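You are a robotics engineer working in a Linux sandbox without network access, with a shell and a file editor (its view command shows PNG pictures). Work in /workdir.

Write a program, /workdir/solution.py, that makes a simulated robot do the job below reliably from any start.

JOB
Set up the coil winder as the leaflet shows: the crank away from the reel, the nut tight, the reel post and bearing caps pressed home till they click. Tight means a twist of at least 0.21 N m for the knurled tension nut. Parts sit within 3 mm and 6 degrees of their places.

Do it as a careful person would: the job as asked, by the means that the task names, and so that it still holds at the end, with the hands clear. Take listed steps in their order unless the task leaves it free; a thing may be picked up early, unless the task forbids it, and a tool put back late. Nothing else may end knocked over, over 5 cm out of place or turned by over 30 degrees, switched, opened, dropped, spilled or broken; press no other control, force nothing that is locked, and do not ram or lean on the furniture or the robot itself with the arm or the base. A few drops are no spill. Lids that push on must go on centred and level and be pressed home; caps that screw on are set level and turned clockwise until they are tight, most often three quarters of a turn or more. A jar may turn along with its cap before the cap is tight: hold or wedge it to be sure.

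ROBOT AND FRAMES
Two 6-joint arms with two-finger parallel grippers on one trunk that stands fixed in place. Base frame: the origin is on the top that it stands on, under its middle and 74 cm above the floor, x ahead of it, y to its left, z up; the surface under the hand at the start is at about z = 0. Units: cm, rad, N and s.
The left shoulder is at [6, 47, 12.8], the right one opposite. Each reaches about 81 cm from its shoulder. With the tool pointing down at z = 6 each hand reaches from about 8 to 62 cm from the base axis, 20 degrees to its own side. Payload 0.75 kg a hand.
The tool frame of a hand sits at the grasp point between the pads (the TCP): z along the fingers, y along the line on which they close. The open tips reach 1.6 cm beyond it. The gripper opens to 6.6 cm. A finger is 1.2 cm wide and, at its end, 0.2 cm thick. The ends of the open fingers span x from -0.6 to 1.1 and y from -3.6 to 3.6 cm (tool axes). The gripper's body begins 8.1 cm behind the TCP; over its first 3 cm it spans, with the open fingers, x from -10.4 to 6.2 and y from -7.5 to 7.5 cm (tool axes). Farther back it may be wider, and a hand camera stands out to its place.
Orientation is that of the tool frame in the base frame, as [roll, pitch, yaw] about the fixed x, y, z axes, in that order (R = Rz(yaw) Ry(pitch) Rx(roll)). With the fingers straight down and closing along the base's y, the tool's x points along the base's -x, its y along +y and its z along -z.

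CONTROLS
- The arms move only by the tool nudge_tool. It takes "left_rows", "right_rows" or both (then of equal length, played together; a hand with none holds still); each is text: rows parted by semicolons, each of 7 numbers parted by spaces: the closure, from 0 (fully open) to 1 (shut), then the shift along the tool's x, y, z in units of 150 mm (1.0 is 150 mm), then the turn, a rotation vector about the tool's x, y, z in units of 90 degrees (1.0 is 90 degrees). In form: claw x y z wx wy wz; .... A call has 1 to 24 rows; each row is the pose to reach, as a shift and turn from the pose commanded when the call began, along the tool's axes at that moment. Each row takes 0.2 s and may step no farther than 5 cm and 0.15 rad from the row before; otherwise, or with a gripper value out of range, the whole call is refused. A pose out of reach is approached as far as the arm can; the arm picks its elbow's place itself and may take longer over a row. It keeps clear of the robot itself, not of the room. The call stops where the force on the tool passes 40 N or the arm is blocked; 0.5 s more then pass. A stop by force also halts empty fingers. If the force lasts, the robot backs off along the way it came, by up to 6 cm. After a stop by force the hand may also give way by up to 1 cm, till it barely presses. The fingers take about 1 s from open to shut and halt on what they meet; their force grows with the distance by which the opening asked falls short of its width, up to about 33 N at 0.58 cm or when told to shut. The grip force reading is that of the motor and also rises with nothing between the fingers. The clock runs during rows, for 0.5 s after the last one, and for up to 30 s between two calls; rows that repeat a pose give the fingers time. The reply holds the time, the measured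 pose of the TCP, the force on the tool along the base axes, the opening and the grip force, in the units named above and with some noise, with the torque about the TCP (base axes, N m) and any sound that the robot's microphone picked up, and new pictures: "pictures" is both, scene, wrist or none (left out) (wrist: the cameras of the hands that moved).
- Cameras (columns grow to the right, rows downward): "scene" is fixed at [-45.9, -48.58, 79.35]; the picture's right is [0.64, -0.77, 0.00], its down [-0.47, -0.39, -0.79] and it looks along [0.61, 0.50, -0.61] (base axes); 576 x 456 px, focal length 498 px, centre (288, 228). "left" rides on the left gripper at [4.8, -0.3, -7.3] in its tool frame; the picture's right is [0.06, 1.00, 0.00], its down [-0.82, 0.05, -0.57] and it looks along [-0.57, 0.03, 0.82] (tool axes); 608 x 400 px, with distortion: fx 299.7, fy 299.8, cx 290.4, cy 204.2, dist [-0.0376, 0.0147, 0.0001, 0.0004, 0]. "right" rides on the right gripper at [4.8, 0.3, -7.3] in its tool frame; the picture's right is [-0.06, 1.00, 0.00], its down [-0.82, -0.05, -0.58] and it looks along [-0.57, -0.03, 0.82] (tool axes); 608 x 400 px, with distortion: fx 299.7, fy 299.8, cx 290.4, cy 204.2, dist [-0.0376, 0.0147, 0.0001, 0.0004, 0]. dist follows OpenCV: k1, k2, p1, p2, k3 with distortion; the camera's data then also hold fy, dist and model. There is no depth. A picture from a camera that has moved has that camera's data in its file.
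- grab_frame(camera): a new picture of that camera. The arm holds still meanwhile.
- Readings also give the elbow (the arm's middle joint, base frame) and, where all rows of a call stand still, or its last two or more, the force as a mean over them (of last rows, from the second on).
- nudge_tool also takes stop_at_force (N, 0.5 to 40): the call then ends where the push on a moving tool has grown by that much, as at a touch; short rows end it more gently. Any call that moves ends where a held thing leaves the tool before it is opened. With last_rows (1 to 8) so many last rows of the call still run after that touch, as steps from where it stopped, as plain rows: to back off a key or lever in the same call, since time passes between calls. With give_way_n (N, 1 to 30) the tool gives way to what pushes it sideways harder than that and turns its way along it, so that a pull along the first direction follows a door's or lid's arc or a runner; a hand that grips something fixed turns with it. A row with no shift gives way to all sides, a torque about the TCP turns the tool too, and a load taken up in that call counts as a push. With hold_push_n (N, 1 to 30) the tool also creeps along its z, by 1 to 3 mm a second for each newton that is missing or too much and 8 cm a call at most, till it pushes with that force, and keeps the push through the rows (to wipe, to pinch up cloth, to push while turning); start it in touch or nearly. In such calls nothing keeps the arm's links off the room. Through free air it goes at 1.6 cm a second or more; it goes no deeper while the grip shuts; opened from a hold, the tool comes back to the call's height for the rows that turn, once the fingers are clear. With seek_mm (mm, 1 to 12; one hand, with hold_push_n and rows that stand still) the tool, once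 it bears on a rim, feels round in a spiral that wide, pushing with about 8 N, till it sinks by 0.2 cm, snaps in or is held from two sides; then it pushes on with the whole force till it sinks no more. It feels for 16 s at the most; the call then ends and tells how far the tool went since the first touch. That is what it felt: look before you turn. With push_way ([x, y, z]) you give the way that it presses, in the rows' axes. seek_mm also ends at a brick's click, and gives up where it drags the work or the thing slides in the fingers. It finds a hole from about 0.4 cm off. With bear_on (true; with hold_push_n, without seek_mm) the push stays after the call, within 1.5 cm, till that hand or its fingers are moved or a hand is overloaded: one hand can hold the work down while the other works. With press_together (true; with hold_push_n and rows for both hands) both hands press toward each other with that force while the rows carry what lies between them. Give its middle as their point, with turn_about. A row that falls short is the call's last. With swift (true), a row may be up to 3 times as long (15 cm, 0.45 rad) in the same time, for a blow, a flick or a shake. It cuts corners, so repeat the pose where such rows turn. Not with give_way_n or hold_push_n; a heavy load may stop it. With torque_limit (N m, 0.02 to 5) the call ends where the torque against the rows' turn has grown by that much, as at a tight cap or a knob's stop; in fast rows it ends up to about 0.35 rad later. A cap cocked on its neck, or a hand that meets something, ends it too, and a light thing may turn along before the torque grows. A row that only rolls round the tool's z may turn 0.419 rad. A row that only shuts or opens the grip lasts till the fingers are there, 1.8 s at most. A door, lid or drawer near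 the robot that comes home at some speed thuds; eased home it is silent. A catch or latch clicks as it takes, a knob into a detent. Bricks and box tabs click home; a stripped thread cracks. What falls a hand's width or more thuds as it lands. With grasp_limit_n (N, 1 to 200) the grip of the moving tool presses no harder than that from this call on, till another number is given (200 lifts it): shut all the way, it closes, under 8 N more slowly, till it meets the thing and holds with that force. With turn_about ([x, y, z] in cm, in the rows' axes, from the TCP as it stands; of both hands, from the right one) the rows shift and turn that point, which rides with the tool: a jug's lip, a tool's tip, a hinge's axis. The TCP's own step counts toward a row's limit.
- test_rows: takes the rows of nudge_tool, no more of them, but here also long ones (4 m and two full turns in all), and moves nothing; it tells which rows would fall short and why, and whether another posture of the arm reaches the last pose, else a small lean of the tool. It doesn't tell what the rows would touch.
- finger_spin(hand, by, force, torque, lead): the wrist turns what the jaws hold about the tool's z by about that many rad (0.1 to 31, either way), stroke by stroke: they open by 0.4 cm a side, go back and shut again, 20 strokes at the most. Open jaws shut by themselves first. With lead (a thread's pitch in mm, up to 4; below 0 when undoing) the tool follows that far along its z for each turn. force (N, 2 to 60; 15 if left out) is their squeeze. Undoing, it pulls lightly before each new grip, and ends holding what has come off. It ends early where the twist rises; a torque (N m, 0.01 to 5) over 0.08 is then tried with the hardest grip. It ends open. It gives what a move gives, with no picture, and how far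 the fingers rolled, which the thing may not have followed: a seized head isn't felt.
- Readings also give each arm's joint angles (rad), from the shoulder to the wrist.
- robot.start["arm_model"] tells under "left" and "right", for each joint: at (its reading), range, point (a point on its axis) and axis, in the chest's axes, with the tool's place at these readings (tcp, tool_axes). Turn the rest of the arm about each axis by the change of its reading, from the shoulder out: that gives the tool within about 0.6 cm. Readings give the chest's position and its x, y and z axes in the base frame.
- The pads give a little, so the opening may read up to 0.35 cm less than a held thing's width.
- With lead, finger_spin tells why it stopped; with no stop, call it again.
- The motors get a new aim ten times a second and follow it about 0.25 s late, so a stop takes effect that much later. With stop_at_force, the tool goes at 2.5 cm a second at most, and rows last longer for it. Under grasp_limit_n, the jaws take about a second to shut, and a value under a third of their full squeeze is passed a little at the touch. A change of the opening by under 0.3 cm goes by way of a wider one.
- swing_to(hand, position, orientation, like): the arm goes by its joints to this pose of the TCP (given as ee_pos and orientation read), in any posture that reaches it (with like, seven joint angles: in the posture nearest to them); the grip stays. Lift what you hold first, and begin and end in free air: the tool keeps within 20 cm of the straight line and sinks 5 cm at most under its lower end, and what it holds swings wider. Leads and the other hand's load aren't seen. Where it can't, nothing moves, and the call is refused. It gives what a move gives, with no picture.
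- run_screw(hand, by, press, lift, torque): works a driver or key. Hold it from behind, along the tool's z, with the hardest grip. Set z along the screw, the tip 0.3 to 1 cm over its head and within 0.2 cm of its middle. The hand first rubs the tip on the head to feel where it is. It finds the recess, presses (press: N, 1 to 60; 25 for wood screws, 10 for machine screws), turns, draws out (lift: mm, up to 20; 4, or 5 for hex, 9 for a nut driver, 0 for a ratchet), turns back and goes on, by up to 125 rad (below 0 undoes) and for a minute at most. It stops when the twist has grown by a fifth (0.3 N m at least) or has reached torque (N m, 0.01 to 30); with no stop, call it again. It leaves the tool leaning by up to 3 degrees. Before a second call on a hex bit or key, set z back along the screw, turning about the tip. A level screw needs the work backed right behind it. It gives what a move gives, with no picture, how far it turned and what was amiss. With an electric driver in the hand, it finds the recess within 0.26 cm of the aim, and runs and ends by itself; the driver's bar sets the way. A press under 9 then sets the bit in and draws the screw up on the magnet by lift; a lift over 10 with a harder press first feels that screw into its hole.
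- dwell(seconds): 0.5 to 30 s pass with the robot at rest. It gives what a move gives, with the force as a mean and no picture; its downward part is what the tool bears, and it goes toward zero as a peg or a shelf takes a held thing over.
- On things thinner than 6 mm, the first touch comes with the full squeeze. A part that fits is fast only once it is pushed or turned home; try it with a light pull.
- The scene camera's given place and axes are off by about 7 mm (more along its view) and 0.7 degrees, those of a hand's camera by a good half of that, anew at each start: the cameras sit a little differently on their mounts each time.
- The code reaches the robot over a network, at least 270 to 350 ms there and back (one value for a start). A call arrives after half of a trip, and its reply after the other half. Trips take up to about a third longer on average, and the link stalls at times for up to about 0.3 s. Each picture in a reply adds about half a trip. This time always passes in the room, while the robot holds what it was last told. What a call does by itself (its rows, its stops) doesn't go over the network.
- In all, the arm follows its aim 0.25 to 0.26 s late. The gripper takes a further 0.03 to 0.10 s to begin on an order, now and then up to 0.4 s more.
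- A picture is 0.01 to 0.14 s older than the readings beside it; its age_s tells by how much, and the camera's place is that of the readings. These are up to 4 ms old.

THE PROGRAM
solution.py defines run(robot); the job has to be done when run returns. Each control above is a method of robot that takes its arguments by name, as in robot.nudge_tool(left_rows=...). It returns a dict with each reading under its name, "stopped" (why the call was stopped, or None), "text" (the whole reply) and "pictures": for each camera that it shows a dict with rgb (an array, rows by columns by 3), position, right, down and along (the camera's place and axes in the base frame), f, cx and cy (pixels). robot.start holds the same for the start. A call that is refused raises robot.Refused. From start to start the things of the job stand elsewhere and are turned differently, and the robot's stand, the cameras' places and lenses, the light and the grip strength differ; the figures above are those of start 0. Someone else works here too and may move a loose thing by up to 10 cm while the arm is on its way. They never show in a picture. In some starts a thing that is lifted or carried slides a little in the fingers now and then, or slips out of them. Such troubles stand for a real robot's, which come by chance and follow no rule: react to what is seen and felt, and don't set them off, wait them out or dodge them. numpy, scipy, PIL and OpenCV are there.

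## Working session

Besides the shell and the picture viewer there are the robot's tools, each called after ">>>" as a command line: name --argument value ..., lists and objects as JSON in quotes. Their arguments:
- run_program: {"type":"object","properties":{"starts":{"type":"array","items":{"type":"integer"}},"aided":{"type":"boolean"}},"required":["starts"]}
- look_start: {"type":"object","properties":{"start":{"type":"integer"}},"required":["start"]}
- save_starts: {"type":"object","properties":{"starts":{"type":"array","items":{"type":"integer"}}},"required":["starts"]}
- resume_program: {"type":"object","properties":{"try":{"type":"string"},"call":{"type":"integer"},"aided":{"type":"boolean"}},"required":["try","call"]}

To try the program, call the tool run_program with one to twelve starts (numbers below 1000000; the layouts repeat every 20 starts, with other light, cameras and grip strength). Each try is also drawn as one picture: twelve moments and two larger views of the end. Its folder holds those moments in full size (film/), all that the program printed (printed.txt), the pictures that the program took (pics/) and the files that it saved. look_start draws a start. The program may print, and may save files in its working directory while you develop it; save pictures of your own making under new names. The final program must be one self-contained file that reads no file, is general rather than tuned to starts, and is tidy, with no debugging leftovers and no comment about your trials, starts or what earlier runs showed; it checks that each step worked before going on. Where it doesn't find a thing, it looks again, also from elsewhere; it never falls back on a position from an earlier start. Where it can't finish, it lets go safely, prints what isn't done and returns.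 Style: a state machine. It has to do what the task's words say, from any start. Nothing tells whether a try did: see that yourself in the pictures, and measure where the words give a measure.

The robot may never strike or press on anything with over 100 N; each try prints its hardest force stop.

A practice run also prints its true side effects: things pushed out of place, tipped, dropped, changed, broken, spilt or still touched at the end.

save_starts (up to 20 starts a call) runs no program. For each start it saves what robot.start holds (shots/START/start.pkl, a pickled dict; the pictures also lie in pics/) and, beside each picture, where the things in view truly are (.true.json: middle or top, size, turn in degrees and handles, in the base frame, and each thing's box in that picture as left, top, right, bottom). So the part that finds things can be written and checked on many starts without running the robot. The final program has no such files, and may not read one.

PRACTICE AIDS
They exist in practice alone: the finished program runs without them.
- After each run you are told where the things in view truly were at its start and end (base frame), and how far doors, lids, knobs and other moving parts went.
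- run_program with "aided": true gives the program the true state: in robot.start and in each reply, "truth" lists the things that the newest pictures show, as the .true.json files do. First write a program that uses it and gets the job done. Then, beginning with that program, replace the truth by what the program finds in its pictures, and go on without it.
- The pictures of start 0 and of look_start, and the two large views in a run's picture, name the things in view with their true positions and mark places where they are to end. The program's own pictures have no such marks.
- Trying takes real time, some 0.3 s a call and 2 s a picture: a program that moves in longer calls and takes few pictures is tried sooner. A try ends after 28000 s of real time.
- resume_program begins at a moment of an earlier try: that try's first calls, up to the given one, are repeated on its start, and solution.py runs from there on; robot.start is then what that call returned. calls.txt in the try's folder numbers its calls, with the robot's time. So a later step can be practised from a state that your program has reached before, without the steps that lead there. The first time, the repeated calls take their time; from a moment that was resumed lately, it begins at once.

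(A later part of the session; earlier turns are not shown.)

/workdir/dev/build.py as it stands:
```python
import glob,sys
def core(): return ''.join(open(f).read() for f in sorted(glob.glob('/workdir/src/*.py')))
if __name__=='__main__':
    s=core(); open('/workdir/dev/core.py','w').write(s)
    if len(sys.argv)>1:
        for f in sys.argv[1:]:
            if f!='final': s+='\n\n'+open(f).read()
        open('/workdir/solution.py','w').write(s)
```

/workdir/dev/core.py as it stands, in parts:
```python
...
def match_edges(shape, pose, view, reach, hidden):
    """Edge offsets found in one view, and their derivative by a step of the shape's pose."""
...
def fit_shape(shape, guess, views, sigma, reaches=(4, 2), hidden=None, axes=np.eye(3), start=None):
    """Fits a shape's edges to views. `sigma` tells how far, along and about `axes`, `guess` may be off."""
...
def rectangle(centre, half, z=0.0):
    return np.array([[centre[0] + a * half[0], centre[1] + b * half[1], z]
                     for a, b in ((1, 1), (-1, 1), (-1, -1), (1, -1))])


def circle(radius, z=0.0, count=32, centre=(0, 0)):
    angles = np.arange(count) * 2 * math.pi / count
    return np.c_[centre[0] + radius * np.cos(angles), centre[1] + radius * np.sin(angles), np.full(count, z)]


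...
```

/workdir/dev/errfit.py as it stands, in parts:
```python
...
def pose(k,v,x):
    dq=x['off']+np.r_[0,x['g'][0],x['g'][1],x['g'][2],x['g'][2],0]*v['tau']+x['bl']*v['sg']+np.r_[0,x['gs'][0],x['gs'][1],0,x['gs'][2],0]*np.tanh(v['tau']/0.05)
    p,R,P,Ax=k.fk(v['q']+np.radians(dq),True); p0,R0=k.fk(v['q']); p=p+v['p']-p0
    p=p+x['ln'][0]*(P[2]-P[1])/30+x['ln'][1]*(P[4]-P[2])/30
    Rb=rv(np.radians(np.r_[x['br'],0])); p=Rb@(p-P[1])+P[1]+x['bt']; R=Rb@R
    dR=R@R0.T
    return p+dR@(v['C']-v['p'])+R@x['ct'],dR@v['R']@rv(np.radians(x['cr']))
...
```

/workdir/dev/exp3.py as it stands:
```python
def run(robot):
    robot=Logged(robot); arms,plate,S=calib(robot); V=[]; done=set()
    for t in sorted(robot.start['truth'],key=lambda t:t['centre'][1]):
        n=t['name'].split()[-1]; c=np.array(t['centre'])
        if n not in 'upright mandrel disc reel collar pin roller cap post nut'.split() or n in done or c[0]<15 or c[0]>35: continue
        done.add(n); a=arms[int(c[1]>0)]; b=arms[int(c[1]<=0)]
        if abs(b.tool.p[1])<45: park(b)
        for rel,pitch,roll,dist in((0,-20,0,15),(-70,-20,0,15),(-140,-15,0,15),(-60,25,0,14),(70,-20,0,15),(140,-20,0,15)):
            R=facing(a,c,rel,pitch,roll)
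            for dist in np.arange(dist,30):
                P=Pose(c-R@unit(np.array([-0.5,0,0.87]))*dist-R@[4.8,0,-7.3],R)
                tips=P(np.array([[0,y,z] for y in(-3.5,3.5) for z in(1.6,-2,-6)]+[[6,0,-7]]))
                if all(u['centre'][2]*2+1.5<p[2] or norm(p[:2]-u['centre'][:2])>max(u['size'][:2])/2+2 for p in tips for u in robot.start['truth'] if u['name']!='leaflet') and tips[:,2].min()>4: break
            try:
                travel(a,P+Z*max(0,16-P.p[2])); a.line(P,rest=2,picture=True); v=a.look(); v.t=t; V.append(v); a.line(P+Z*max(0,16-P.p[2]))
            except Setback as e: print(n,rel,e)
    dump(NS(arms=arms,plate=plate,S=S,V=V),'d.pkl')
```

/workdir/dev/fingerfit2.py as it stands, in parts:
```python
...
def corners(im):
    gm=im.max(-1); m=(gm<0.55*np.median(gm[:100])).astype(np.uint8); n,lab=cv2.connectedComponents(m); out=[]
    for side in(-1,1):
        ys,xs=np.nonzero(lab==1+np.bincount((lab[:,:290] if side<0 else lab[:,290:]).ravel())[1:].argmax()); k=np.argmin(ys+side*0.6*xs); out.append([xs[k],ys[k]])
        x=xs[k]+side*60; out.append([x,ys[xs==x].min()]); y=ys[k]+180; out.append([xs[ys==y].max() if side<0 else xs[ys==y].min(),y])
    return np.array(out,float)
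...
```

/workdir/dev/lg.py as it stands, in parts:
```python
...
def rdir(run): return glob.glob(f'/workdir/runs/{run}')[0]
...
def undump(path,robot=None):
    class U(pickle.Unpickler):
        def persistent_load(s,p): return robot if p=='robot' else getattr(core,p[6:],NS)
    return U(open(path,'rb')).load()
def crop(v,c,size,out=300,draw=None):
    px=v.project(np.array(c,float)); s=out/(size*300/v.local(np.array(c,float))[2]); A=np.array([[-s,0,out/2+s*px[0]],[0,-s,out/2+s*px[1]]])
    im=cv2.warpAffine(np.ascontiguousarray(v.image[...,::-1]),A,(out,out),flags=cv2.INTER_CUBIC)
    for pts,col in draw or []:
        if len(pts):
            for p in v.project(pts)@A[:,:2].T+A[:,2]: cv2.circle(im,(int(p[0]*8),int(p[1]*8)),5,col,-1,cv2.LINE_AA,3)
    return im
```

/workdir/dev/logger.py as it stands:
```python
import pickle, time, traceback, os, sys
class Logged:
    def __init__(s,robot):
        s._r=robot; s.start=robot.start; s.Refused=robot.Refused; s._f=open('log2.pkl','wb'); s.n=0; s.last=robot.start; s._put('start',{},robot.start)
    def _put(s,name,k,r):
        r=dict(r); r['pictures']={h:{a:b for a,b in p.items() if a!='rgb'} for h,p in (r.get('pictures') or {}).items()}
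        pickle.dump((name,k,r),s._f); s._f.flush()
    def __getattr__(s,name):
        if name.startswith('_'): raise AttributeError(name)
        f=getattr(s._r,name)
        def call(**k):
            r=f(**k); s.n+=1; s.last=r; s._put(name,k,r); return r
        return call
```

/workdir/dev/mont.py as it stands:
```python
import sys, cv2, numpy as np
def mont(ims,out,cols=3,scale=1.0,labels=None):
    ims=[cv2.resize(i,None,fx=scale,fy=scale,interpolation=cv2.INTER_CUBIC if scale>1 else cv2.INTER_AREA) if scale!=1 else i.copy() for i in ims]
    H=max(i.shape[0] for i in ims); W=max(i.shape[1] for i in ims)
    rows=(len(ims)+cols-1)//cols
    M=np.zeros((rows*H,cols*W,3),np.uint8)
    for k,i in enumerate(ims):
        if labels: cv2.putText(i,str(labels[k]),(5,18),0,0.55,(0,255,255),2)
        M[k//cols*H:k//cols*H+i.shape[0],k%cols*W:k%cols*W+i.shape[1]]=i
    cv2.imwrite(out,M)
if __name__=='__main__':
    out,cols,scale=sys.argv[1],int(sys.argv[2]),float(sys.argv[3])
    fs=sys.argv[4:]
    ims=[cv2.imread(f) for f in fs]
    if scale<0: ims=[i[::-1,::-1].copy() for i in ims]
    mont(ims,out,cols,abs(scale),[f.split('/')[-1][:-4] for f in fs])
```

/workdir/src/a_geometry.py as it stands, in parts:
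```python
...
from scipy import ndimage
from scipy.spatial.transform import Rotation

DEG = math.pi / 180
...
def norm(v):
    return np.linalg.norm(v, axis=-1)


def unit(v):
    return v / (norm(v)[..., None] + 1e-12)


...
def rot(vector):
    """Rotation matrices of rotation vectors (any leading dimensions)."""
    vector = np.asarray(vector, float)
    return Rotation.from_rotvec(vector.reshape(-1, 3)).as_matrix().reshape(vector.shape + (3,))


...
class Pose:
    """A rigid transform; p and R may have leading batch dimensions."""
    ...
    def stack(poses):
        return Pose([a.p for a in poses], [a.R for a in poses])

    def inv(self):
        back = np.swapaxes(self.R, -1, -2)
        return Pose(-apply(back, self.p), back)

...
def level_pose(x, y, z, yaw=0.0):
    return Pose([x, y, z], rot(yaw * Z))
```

View /workdir/v/a.png

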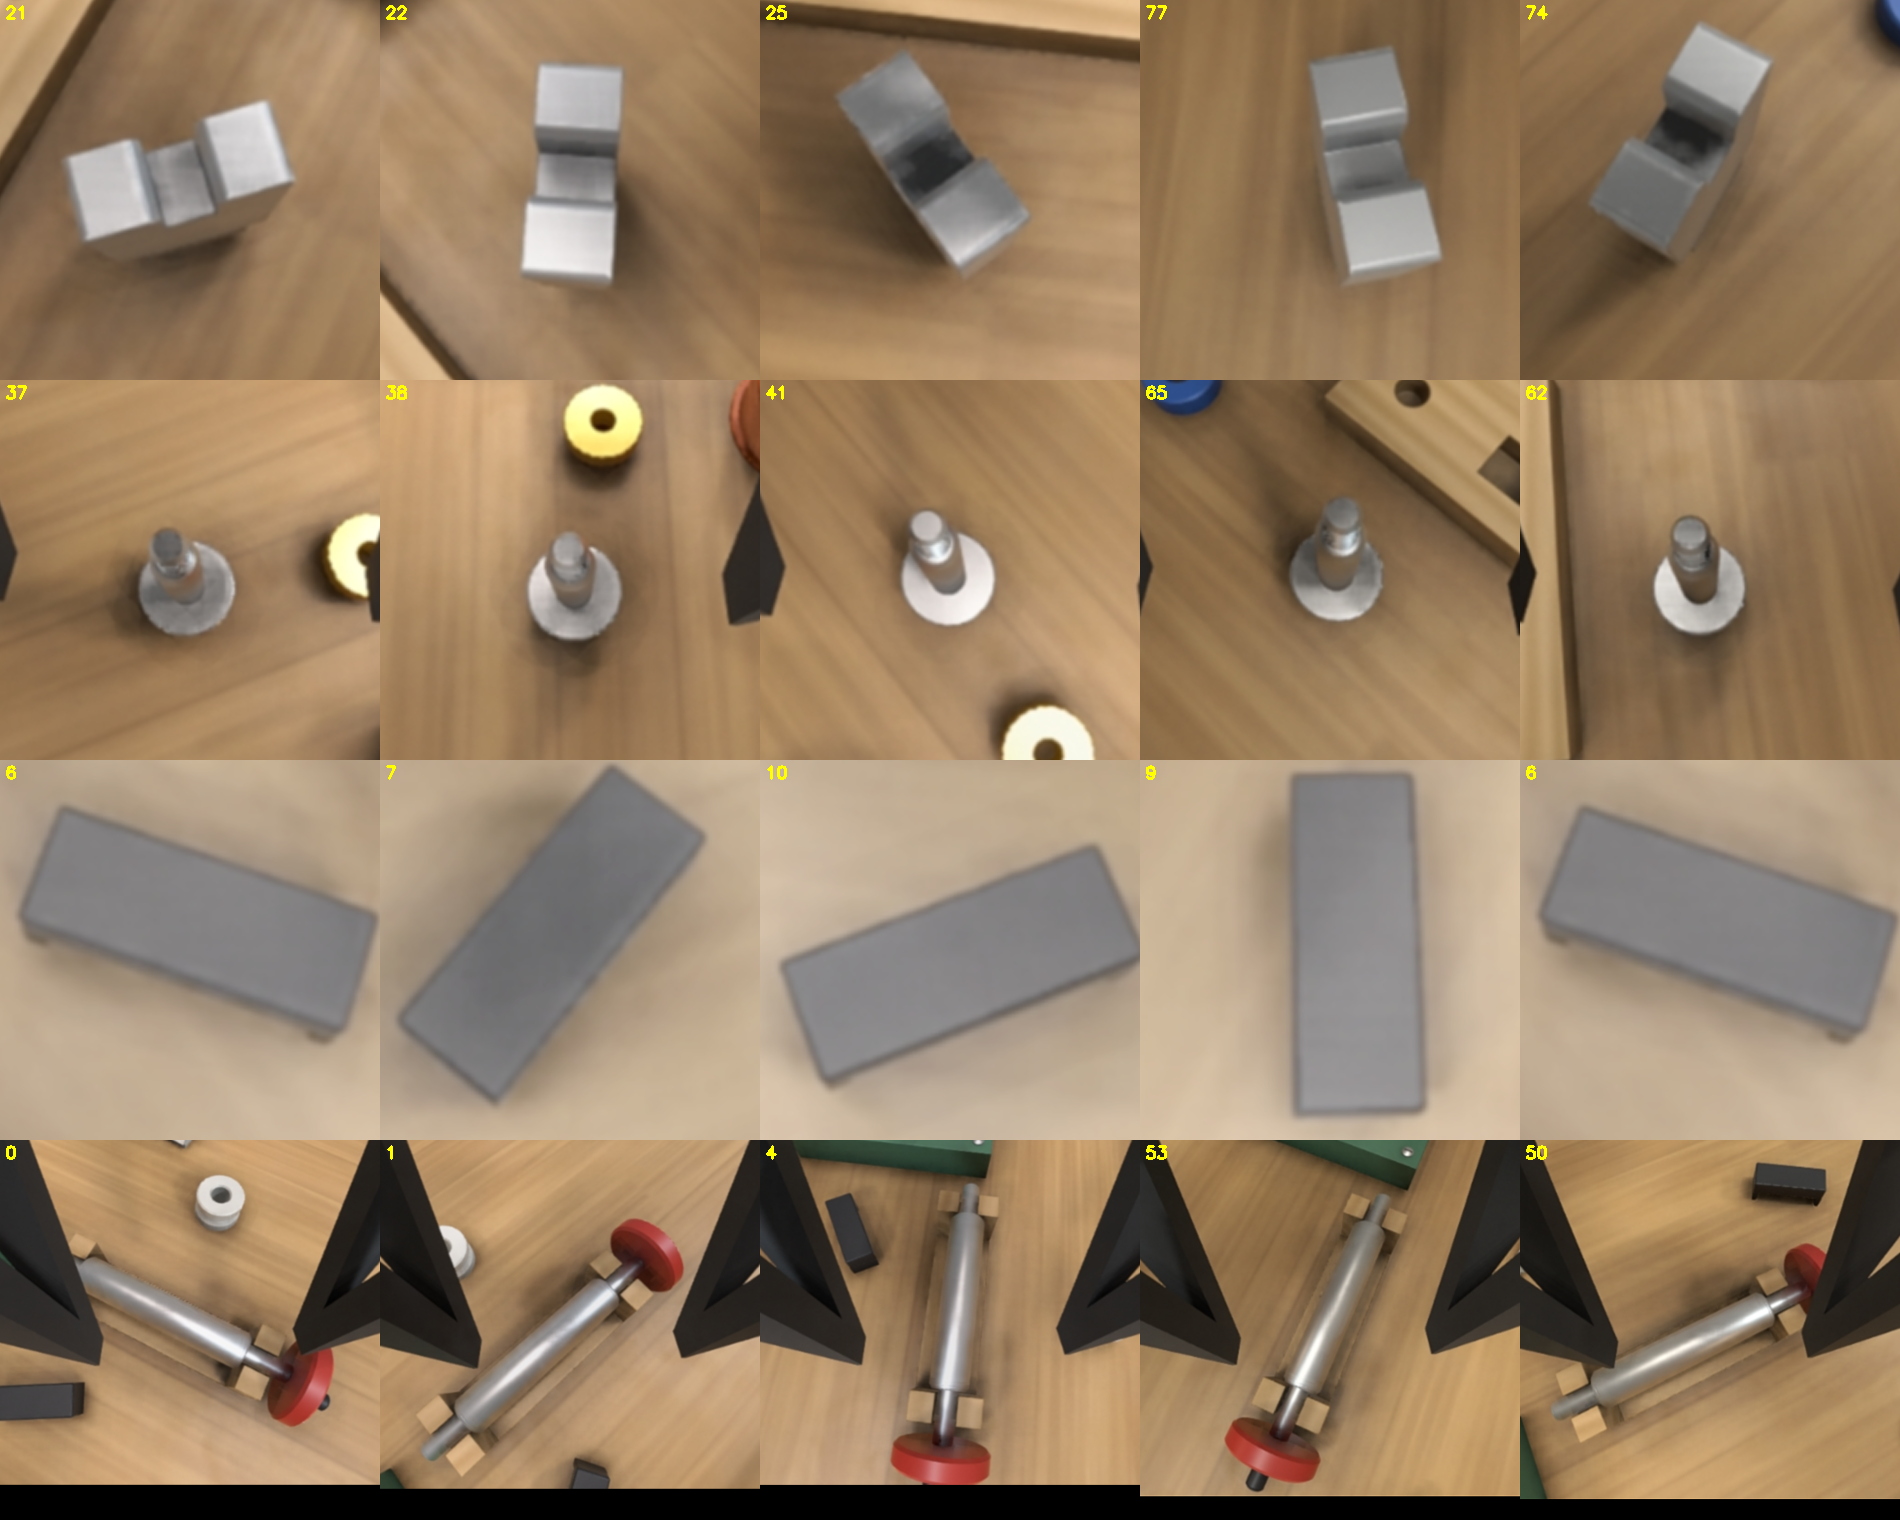

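View /workdir/v/b.png

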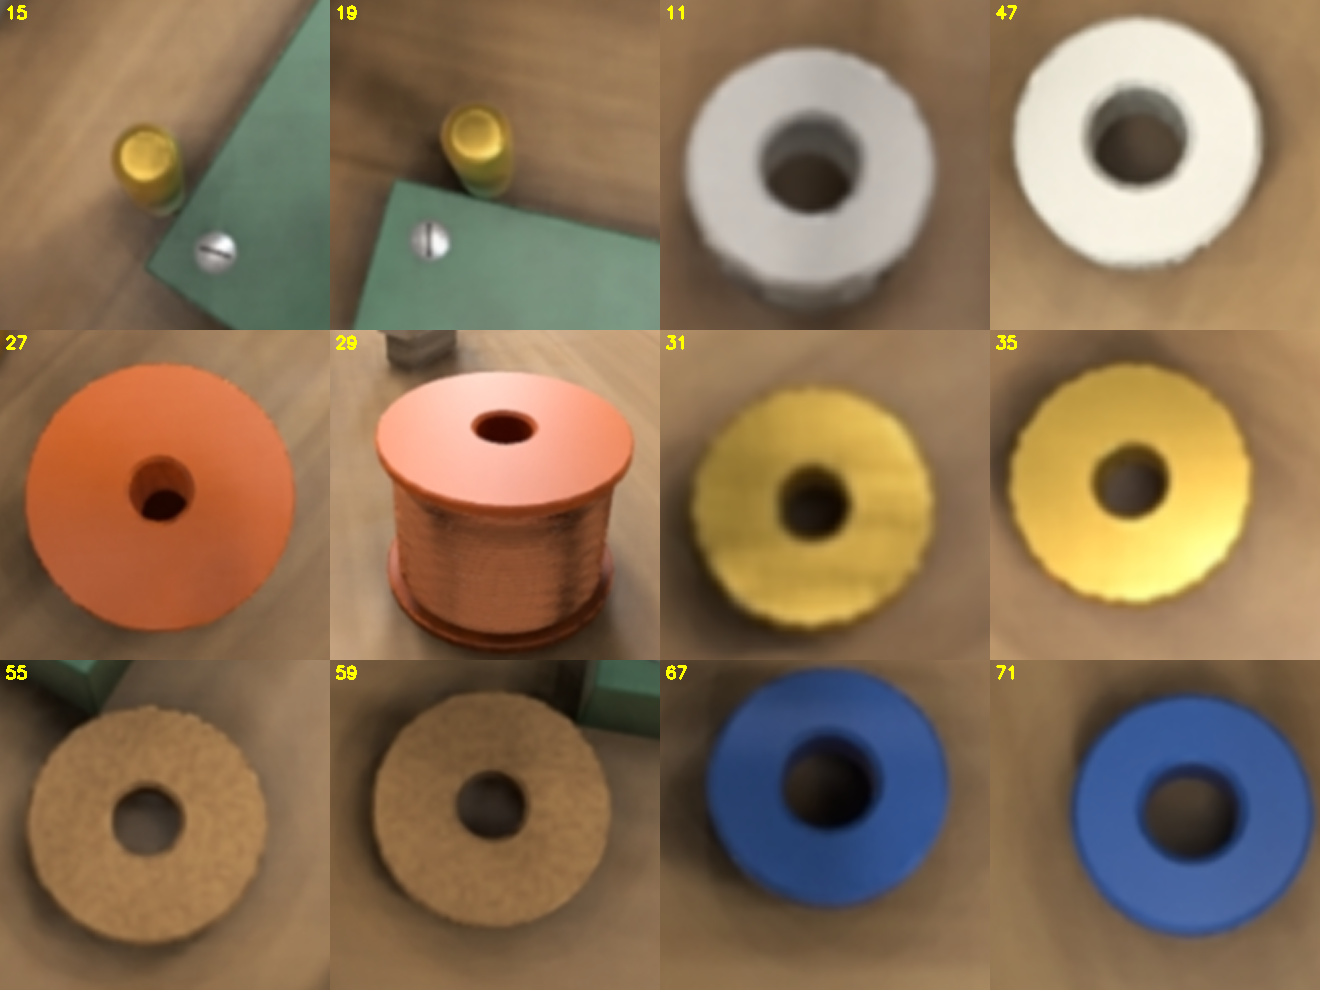

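```bash
cd /workdir && sed -i 's/((0,-20,0,15),(-70,-20,0,15),(-140,-15,0,15),(-60,25,0,14),(70,-20,0,15),(140,-20,0,15))/((-160,28,0,14),(-115,32,0,14),(-70,25,0,14),(70,25,0,14),(115,32,0,14),(160,15,0,14))/; s/tips\[:,2\].min()>4/tips[:,2].min()>3/' dev/exp3.py && python3 dev/build.py dev/logger.py dev/exp2.py dev/exp3.py
```

```text
(no output)
```

>>> run_program --starts '[0,2]' --aided true

```text
start 0: the program ran to its end; ended at 411 s after 148 calls; force stops 0; side effects: none; picture: runs/012_start0/film.png
truly, at the start (base frame, cm): winder upright middle [19.3, 17.5, 3.9], turned 133.0 degrees; winder upright middle [36.3, 4.3, 3.9], turned -170.0 degrees; crank mandrel middle [28.1, -34.1, 3.0], turned -90.0 degrees; cork brake disc middle [3.3, 19.4, 0.4], turned 97.0 degrees; copper wire reel middle [19.9, 30.7, 2.0], turned -72.0 degrees; blue collar middle [2.5, 33.7, 0.6], turned -6.0 degrees; guide pin middle [30.0, 6.4, 2.3], turned 25.0 degrees; guide roller middle [33.0, -1.5, 1.0], turned 31.0 degrees; guide pin middle [37.8, -9.1, 2.3], turned 30.0 degrees; guide roller middle [37.0, -32.0, 1.0], turned -85.0 degrees; bearing cap middle [20.6, -28.3, 0.9], turned 30.0 degrees; bearing cap middle [10.3, -5.4, 0.9], turned -73.0 degrees; reel post middle [28.9, 37.3, 4.7], turned 7.0 degrees; knurled tension nut middle [27.8, 31.0, 0.7], turned 154.0 degrees; leaflet middle [52.5, -7.4, 13.3], turned -96.0 degrees; g clamp middle [47.5, 35.0, 1.3], turned 82.0 degrees
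truly, at the end (base frame, cm): winder upright middle [19.3, 17.5, 3.9], turned 133.0 degrees; winder upright middle [36.3, 4.3, 3.9], turned -170.0 degrees; crank mandrel middle [28.1, -34.1, 3.0], turned -90.0 degrees; cork brake disc middle [3.3, 19.4, 0.4], turned 97.0 degrees; copper wire reel middle [19.9, 30.7, 2.0], turned -72.0 degrees; blue collar middle [2.5, 33.7, 0.6], turned -6.0 degrees; guide pin middle [30.0, 6.4, 2.3], turned 25.0 degrees; guide roller middle [33.0, -1.5, 1.0], turned 31.0 degrees; guide pin middle [37.8, -9.1, 2.3], turned 30.0 degrees; guide roller middle [37.0, -32.0, 1.0], turned -85.0 degrees; bearing cap middle [20.6, -28.3, 0.9], turned 30.0 degrees; bearing cap middle [10.3, -5.4, 0.9], turned -73.0 degrees; reel post middle [28.9, 37.3, 4.7], turned 7.0 degrees; knurled tension nut middle [27.8, 31.0, 0.7], turned 154.0 degrees; g clamp middle [47.5, 35.0, 1.3], turned 82.0 degrees; yellow bead pack middle [49.5, 51.5, 1.8], turned 5.0 degrees
roller -160 a pose is out of the right arm's reach
roller -115 a pose is out of the right arm's reach
roller 115 a pose is out of the right arm's reach
roller 160 a pose is out of the right arm's reach
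pin -160 a pose is out of the left arm's reach
pin -115 a pose is out of the left arm's reach
pin 115 a pose is out of the left arm's reach
pin 160 a pose is out of the left arm's reach
reel 70 the left arm stopped: stopped in row 10 (left hand): the arm was blocked (upper arm on something outside); the commanded pose is now the measured one

start 2: the program ran to its end; ended at 362 s after 135 calls; force stops 0; side effects: none; picture: runs/012_start2/film.png
truly, at the start (base frame, cm): winder upright middle [43.9, 38.4, 0.8], turned -34.0 degrees; winder upright middle [27.8, 55.7, 3.9], turned 15.0 degrees; crank mandrel middle [33.1, -19.1, 3.0], turned -90.0 degrees; cork brake disc middle [17.8, 24.4, 0.4], turned 106.0 degrees; copper wire reel middle [6.6, 8.5, 2.0], turned -19.0 degrees; blue collar middle [26.8, 46.3, 0.6], turned 107.0 degrees; guide pin middle [12.5, 22.9, 2.3], turned 20.0 degrees; guide roller middle [21.5, -30.2, 1.0], turned -53.0 degrees; guide pin middle [11.5, 34.6, 0.6], turned 11.0 degrees; guide roller middle [11.8, -9.0, 1.0], turned -133.0 degrees; bearing cap middle [40.4, -28.6, 0.9], turned -32.0 degrees; bearing cap middle [37.2, 6.6, 0.9], turned -79.0 degrees; reel post middle [24.7, 35.8, 4.7], turned 17.0 degrees; knurled tension nut middle [36.1, 23.5, 0.7], turned 27.0 degrees; copper elbow middle [52.5, -50.0, 1.3], turned -50.0 degrees; adjustable spanner middle [54.5, -34.0, 0.8], turned -98.0 degrees
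truly, at the end (base frame, cm): winder upright middle [43.9, 38.4, 0.8], turned -34.0 degrees; winder upright middle [27.8, 55.7, 3.9], turned 15.0 degrees; crank mandrel middle [33.1, -19.1, 3.0], turned -90.0 degrees; cork brake disc middle [17.8, 24.4, 0.4], turned 106.0 degrees; copper wire reel middle [6.6, 8.5, 2.0], turned -19.0 degrees; blue collar middle [26.8, 46.3, 0.6], turned 107.0 degrees; guide pin middle [12.5, 22.9, 2.3], turned 20.0 degrees; guide roller middle [21.5, -30.2, 1.0], turned -53.0 degrees; guide pin middle [11.5, 34.6, 0.6], turned 11.0 degrees; guide roller middle [11.8, -9.0, 1.0], turned -133.0 degrees; bearing cap middle [40.4, -28.6, 0.9], turned -32.0 degrees; bearing cap middle [37.2, 6.6, 0.9], turned -79.0 degrees; reel post middle [24.7, 35.8, 4.7], turned 17.0 degrees; knurled tension nut middle [36.1, 23.5, 0.7], turned 27.0 degrees; g clamp middle [52.5, 50.0, 1.3], turned 82.0 degrees; yellow bead pack middle [54.5, 66.5, 1.8], turned 5.0 degrees
mandrel -160 a pose is out of the right arm's reach
```

```bash
cd /workdir && python3 - <<'E'
import sys; sys.path.insert(0,'dev')
from lg import *
V=[v for s in(0,2) for v in undump(rdir(f'012_start{s}')+'/d.pkl').V]
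ims=[];lab=[]
for n,ks in dict(upright=(0,1,-1,-2),post=(0,1,-1,-2),cap=(0,1,-1),mandrel=(1,2),pin=(0,-1),roller=(0,),nut=(1,),disc=(1,),collar=(1,),reel=(1,)).items():
    W=[(i,v) for i,v in enumerate(V) if v.t['name'].endswith(n)]
    for i,v in [W[k] for k in ks]:
        im=crop(v,v.t['centre'],max(v.t['size'])*1.15,380)
        if n=='cap': im=(255*(im/255)**0.5).astype(np.uint8)
        ims.append(im); lab.append(i)
mont(ims,'v/a.png',5,1,lab)
E
```

```text
(no output)
```

View /workdir/v/a.png

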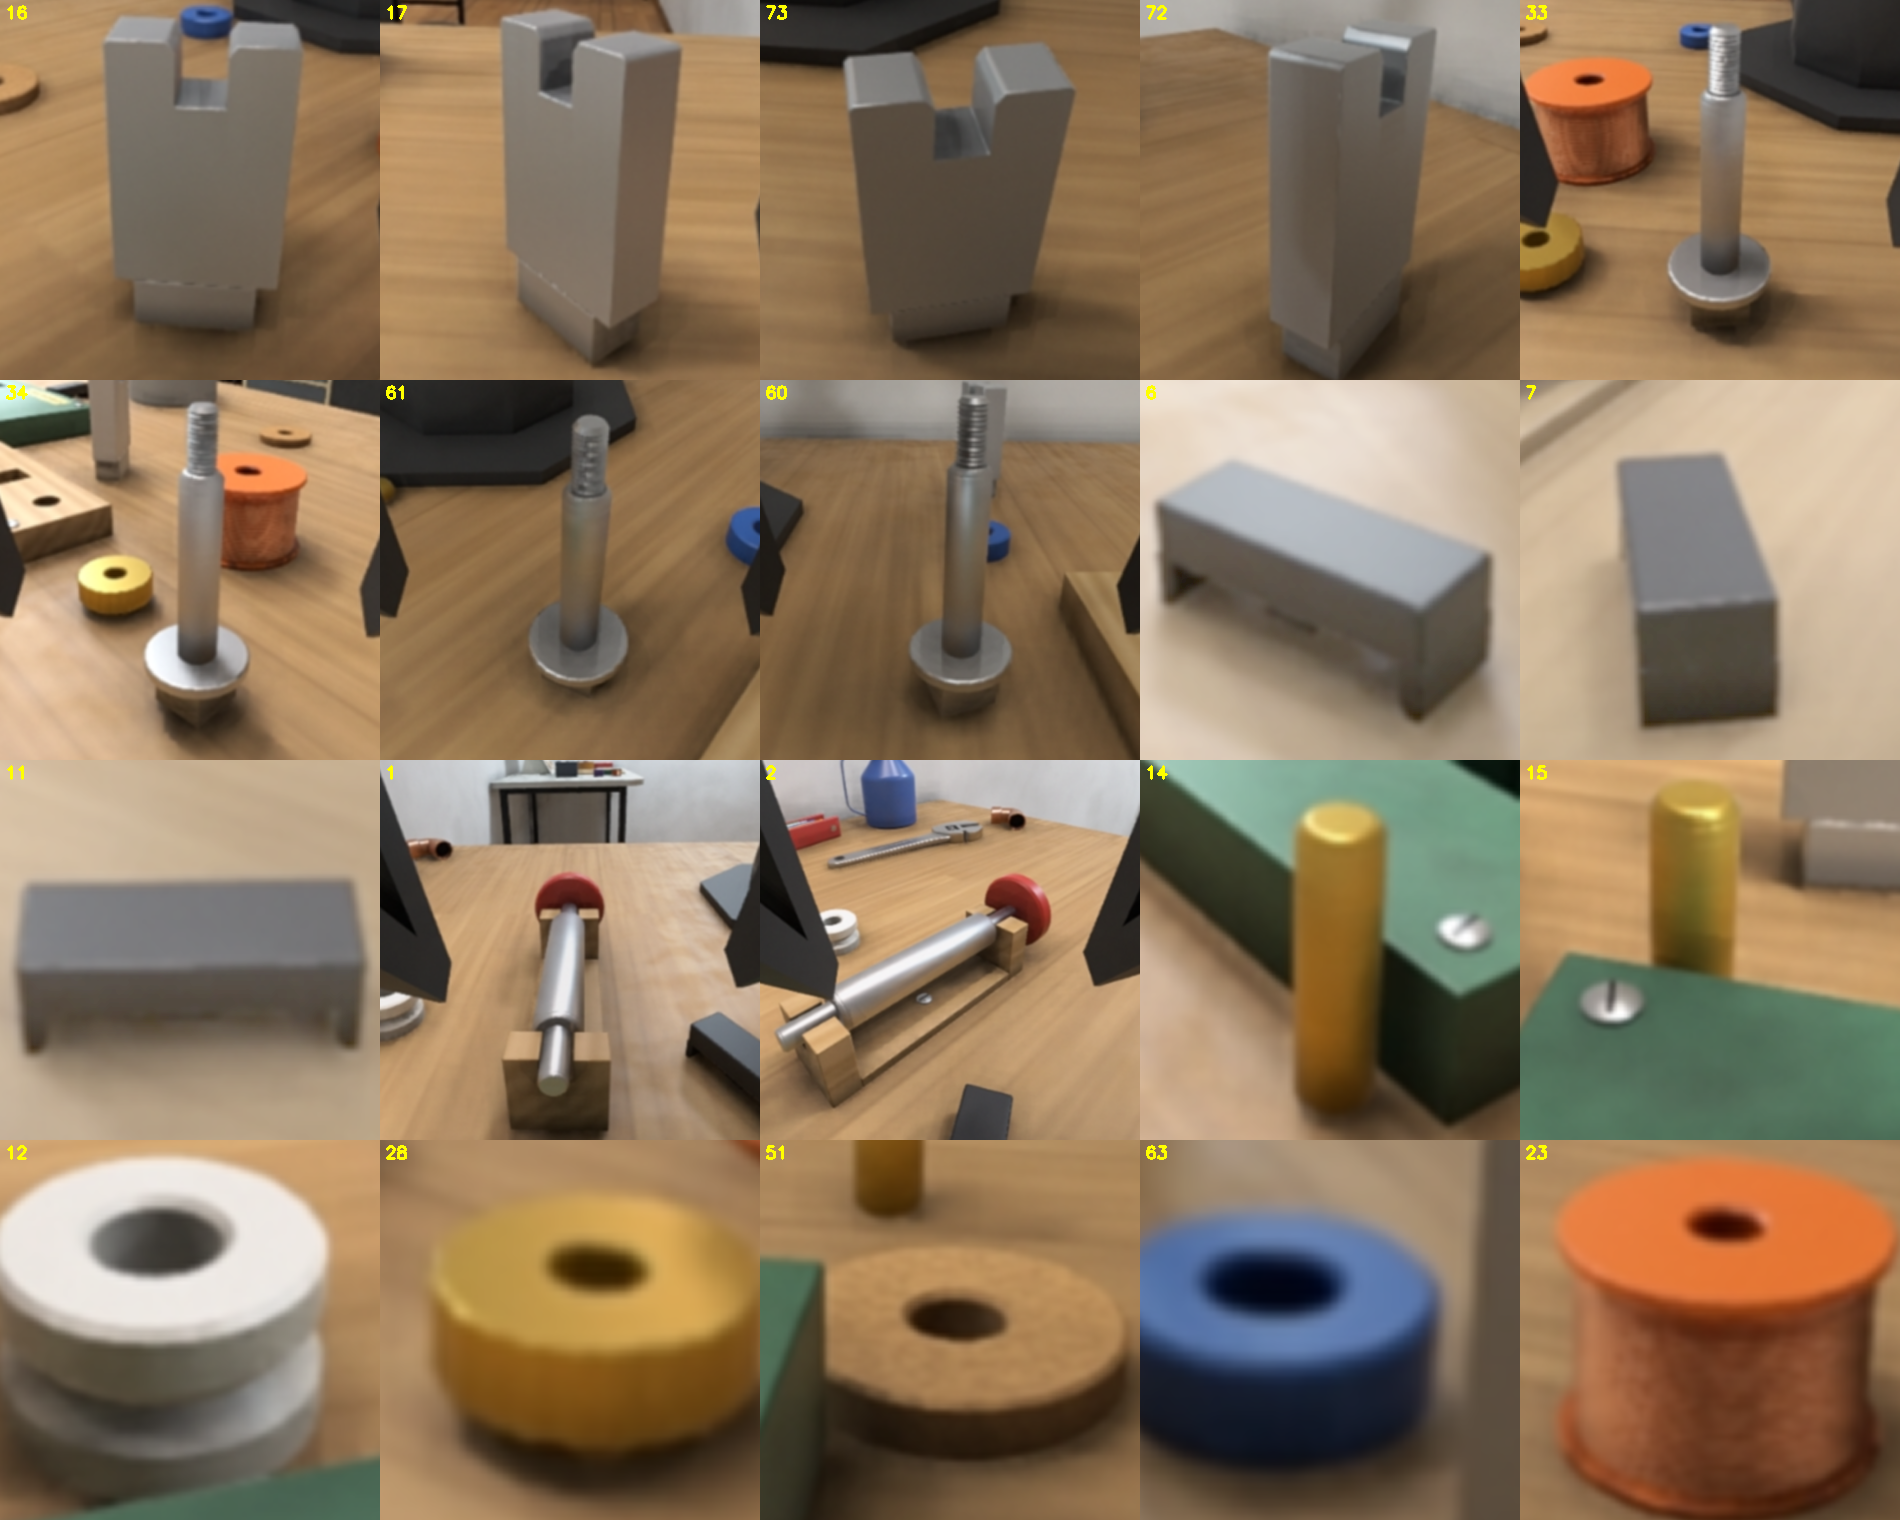

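```bash
cd /workdir && cat > src/d1_solids.py <<'E'


# --------------------------------------------------------------------------------- solid models

class Piece:
    """A convex body; a round one has its axis along z."""

    def __init__(self, corners, is_round=False):
        self.corners, self.is_round = np.array(corners, float), is_round
        low, high = self.corners.min(0), self.corners.max(0)
        self.middle, self.half = (low + high) / 2, (high - low) / 2
        self.hull = ConvexHull(self.corners)
        self.planes = np.unique(self.hull.equations.round(6), axis=0)

    def contains(self, points):
        return (points @ self.planes[:, :3].T + self.planes[:, 3] < 0).all(-1)

    def distance(self, points):
        """Signed distance of points from the box or cylinder round the piece."""
        beyond = abs(points - self.middle)
        if self.is_round:
            beyond = np.stack([norm(beyond[..., :2]), beyond[..., 2]], -1)
        beyond = beyond - self.half[-beyond.shape[-1]:]
        return norm(np.maximum(beyond, 0)) + np.minimum(beyond.max(-1), 0)

    def hides(self, points, eye):
        """Whether the piece lies between each point and the eye."""
        start = points @ self.planes[:, :3].T + self.planes[:, 3] + 0.004
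        rate = (eye - points) @ self.planes[:, :3].T + 1e-12
        cross = -start / rate
        return np.where(rate < 0, cross, 0).max(1) < np.where(rate > 0, cross, 1).min(1)

    def creases(self, spacing):
        """Points along the edges, each with the edge's direction and its two faces' normals."""
        hull = self.hull
        for face, neighbours in enumerate(hull.neighbors):
            for corner, other in enumerate(neighbours):
                first, second = hull.equations[[face, other], :3]
                if face < other and first @ second < 0.9999:
                    a, b = self.corners[np.delete(hull.simplices[face], corner)]
                    count = max(1, round(norm(b - a) / spacing))
                    yield from ((a + (b - a) * (k + 0.5) / count, unit(b - a), first, second) for k in range(count))


def turned(*profile, centre=(0, 0)):
    """A round piece through (radius, height) pairs."""
    count = 36 if max(radius for radius, _ in profile) > 1 else 24
    return Piece(np.vstack([circle(radius, z, count, centre) for radius, z in profile]), True)


def block(half, low, high, centre=(0, 0)):
    return Piece(np.vstack([rectangle(centre, half, z) for z in (low, high)]))


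def mirrored(half_depth, *outline):
    """Two prisms along y, with an outline of (x, z) pairs and its mirror image."""
    return [Piece([(side * x, y, z) for x, z in outline for y in (-half_depth, half_depth)]) for side in (-1, 1)]


class Solid:
    """A union of convex pieces, perhaps with a bore through it along z."""

    def __init__(self, *pieces, bore=0.0, spacing=0.2):
        self.pieces, self.bore = pieces, bore
        self.corners = np.vstack([piece.corners for piece in pieces])
        self.bounds = Piece(self.corners, all(piece.is_round for piece in pieces))
        self.middle, self.height = self.bounds.middle, self.corners[:, 2].max()
        self.radius = norm(self.corners - self.middle).max()
        creases = []
        for piece in pieces:
            own = np.array(list(piece.creases(spacing)))
            point, first, second = own[:, 0], 0.01 * own[:, 2], 0.01 * own[:, 3]
            covered = np.zeros((3, len(own)), bool)
            for other in set(pieces) - {piece}:
                covered |= other.contains(point + [first + second, first - second, second - first])
            creases.append(own[~covered.any(0) | (covered[0] & (covered[1] != covered[2]))])
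        for z, face in ((0, -Z), (self.height, Z)) if bore else ():
            creases.append([(point, unit(np.cross(Z, point)), face, 0 * Z) for point in circle(bore, z, 20)])
        self.points, self.tangents, self.first, self.second = np.concatenate(creases).transpose(1, 0, 2)
        self.sharp = (self.first * self.second).sum(1) < 0.6

    def hides(self, points, eye):
        return np.any([piece.hides(points, eye) for piece in self.pieces], 0)

    def edges(self, eye):
        """The outline and the sharp edges seen from a point given in the solid's own frame."""
        first, second = (((eye - self.points) * normal).sum(1) > 0 for normal in (self.first, self.second))
        seen = (first != second) | (self.sharp & first)
        seen[seen] = ~self.hides(self.points[seen], eye)
        return self.points[seen], self.tangents[seen]
E
sed -i 's/^from scipy.spatial.transform/from scipy.spatial import ConvexHull\nfrom scipy.spatial.transform/' src/a_geometry.py; python3 dev/build.py
cat > dev/dims.py <<'E'
import sys; sys.path.insert(0,'dev')
from lg import *
V=[v for r in('012','011') for s in(0,2) for v in undump(rdir(f'{r}_start{s}')+'/d.pkl').V]
Mo=dict(
upright=(lambda tx,ty,th,sw,sz,c,oc:Solid(block((tx,ty),0,th),block((2,.8),th,sz),*mirrored(.8,(sw,sz),(2,sz),(2,7.8-oc),(2-oc,7.8),(sw+c,7.8),(sw,7.8-c))),[1.5,.75,1.4,.65,6.2,.15,.08]),
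post=(lambda f,fh,ft,r,sh,tr:Solid(block((f,f),0,fh),turned((1.6,fh),(1.6,ft)),turned((r,ft),(r,sh-.1),(r-.1,sh)),turned((tr,sh),(tr,9.3),(tr-.1,9.4))),[.9,1.4,1.8,.6,7.7,.4]),
cap=(lambda w,h,l:Solid(block((2.4,w),h,1.8),*mirrored(w,(l,h),(2.4,h),(2.4,0),(l+.1,0),(l,.1))),[.9,.8,2.03]),
pin=(lambda r,c,d:Solid(turned((r-c,0),(r,d),(r,4.6-d),(r-c,4.6))),[.6,.12,.12]),
roller=(lambda b,g,h,i:Solid(turned((1.6,0),(1.6,h),(g,i)),turned((g,i),(g,2-i)),turned((g,2-i),(1.6,2-h),(1.6,2)),bore=b),[.68,1.2,.6,.9]),
reel=(lambda b,g,h:Solid(turned((2.8,0),(2.8,h)),turned((g,h),(g,4-h)),turned((2.8,4-h),(2.8,4)),bore=b),[.68,2.5,.25]),
nut=(lambda b:Solid(turned((1.5,0),(1.5,1.4)),bore=b),[.47]),
disc=(lambda b:Solid(turned((2.2,0),(2.2,.8)),bore=b),[.68]),
collar=(lambda b:Solid(turned((1.6,0),(1.6,1.2)),bore=b),[.68]),
mandrel=(lambda j,b,b0,b1,d0,d1:Solid(turned((j,0),(j,b0)),turned((b,b0),(b,b1)),turned((j,b1),(j,d0)),turned((2.3,d0),(2.3,d1))),[.55,.95,2.2,11.4,14.2,15.2]))
def guess(n,t):
    c=t['centre']
    if n=='mandrel': return Pose([c[0],c[1]+8.7,3],rot(90*DEG*X))
    return level_pose(c[0],c[1],0,(t['yaw']+90)*DEG)
def score(S,W,P):
    tot=0; Q=[]
    for v,p in zip(W,P):
        f=fit_shape(S,p,[v],[.3,.3,.15,.004,.004,.02],(2,)); o,h,_=match_edges(S,f.pose,v,2,None); Q.append(f.pose)
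        if len(o): tot+=((h/(h+12))*np.exp(-.5*(o/.7)**2)).max(1).mean()
    return tot/len(W),Q
ims=[]
for n in sys.argv[1:]:
    mk,p=Mo[n]; p=np.array(p); W=[v for v in V if v.t['name'].endswith(n)][:16]; S=mk(*p); P=[]
    for v in W:
        g=guess(n,v.t); P.append(max((fit_shape(S,g,[v],[.4,.4,.2,.004,.004,.02],(6,3,2),start=g+[a,b,0]) for a in(-.4,0,.4) for b in(-.4,0,.4)),key=lambda f:f.support).pose)
    for st in(.08,.04,.04,.02,.01):
        b,P=score(mk(*p),W,P); b,_=score(mk(*p),W,P)
        for k in range(len(p)):
            for sg in(1,-1):
                for _ in range(6):
                    q=p.copy(); q[k]+=sg*st
                    if q[k]<0.015: break
                    s,_=score(mk(*q),W,P)
                    if s<=b: break
                    b,p=s,q
    S=mk(*p); print(n,p,round(b,3),len(S.points),'off',np.std([a.p-guess(n,v.t).p for a,v in zip(P,W)],0))
    for k in(0,1,len(W)//2,-1): ims.append(crop(W[k],P[k](S.middle),S.radius*2.1,380,[(P[k](S.edges(P[k].inv()(W[k].pose.p))[0]),(0,255,0))]))
mont(ims,'v/a.png',4)
E
time python3 dev/dims.py pin roller reel nut disc collar; time python3 dev/dims.py upright post cap mandrel
```

```text
pin [0.6  0.13 0.12] 0.546 672 off [0.076 0.048 0.197]
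roller [0.63 1.14 0.58 1.1 ] 0.641 544 off [0.297 0.146 0.064]
reel [0.72 2.53 0.33] 0.533 1228 off [0.057 0.063 0.034]
nut [0.47] 0.538 364 off [0.141 0.165 0.21 ]
disc [0.65] 0.492 328 off [0.2   0.173 0.096]
collar [0.64] 0.568 328 off [0.172 0.331 0.071]
upright [1.51 0.8  1.47 0.54 6.38 0.19 0.1 ] 0.513 390 off [0.307 0.162 0.078]
post [0.91 1.44 1.79 0.6  7.64 0.38] 0.564 1324 off [0.231 0.171 0.101]
cap [0.9  0.8  2.09] 0.601 234 off [0.185 0.136 0.071]
mandrel [ 0.49  1.    2.31 11.54 14.24 15.23] 0.447 2172 off [0.27  0.182 0.201]
real	0m10.903s
user	0m11.005s
sys	0m0.127s

real	0m21.345s
user	0m21.379s
sys	0m0.140s
```

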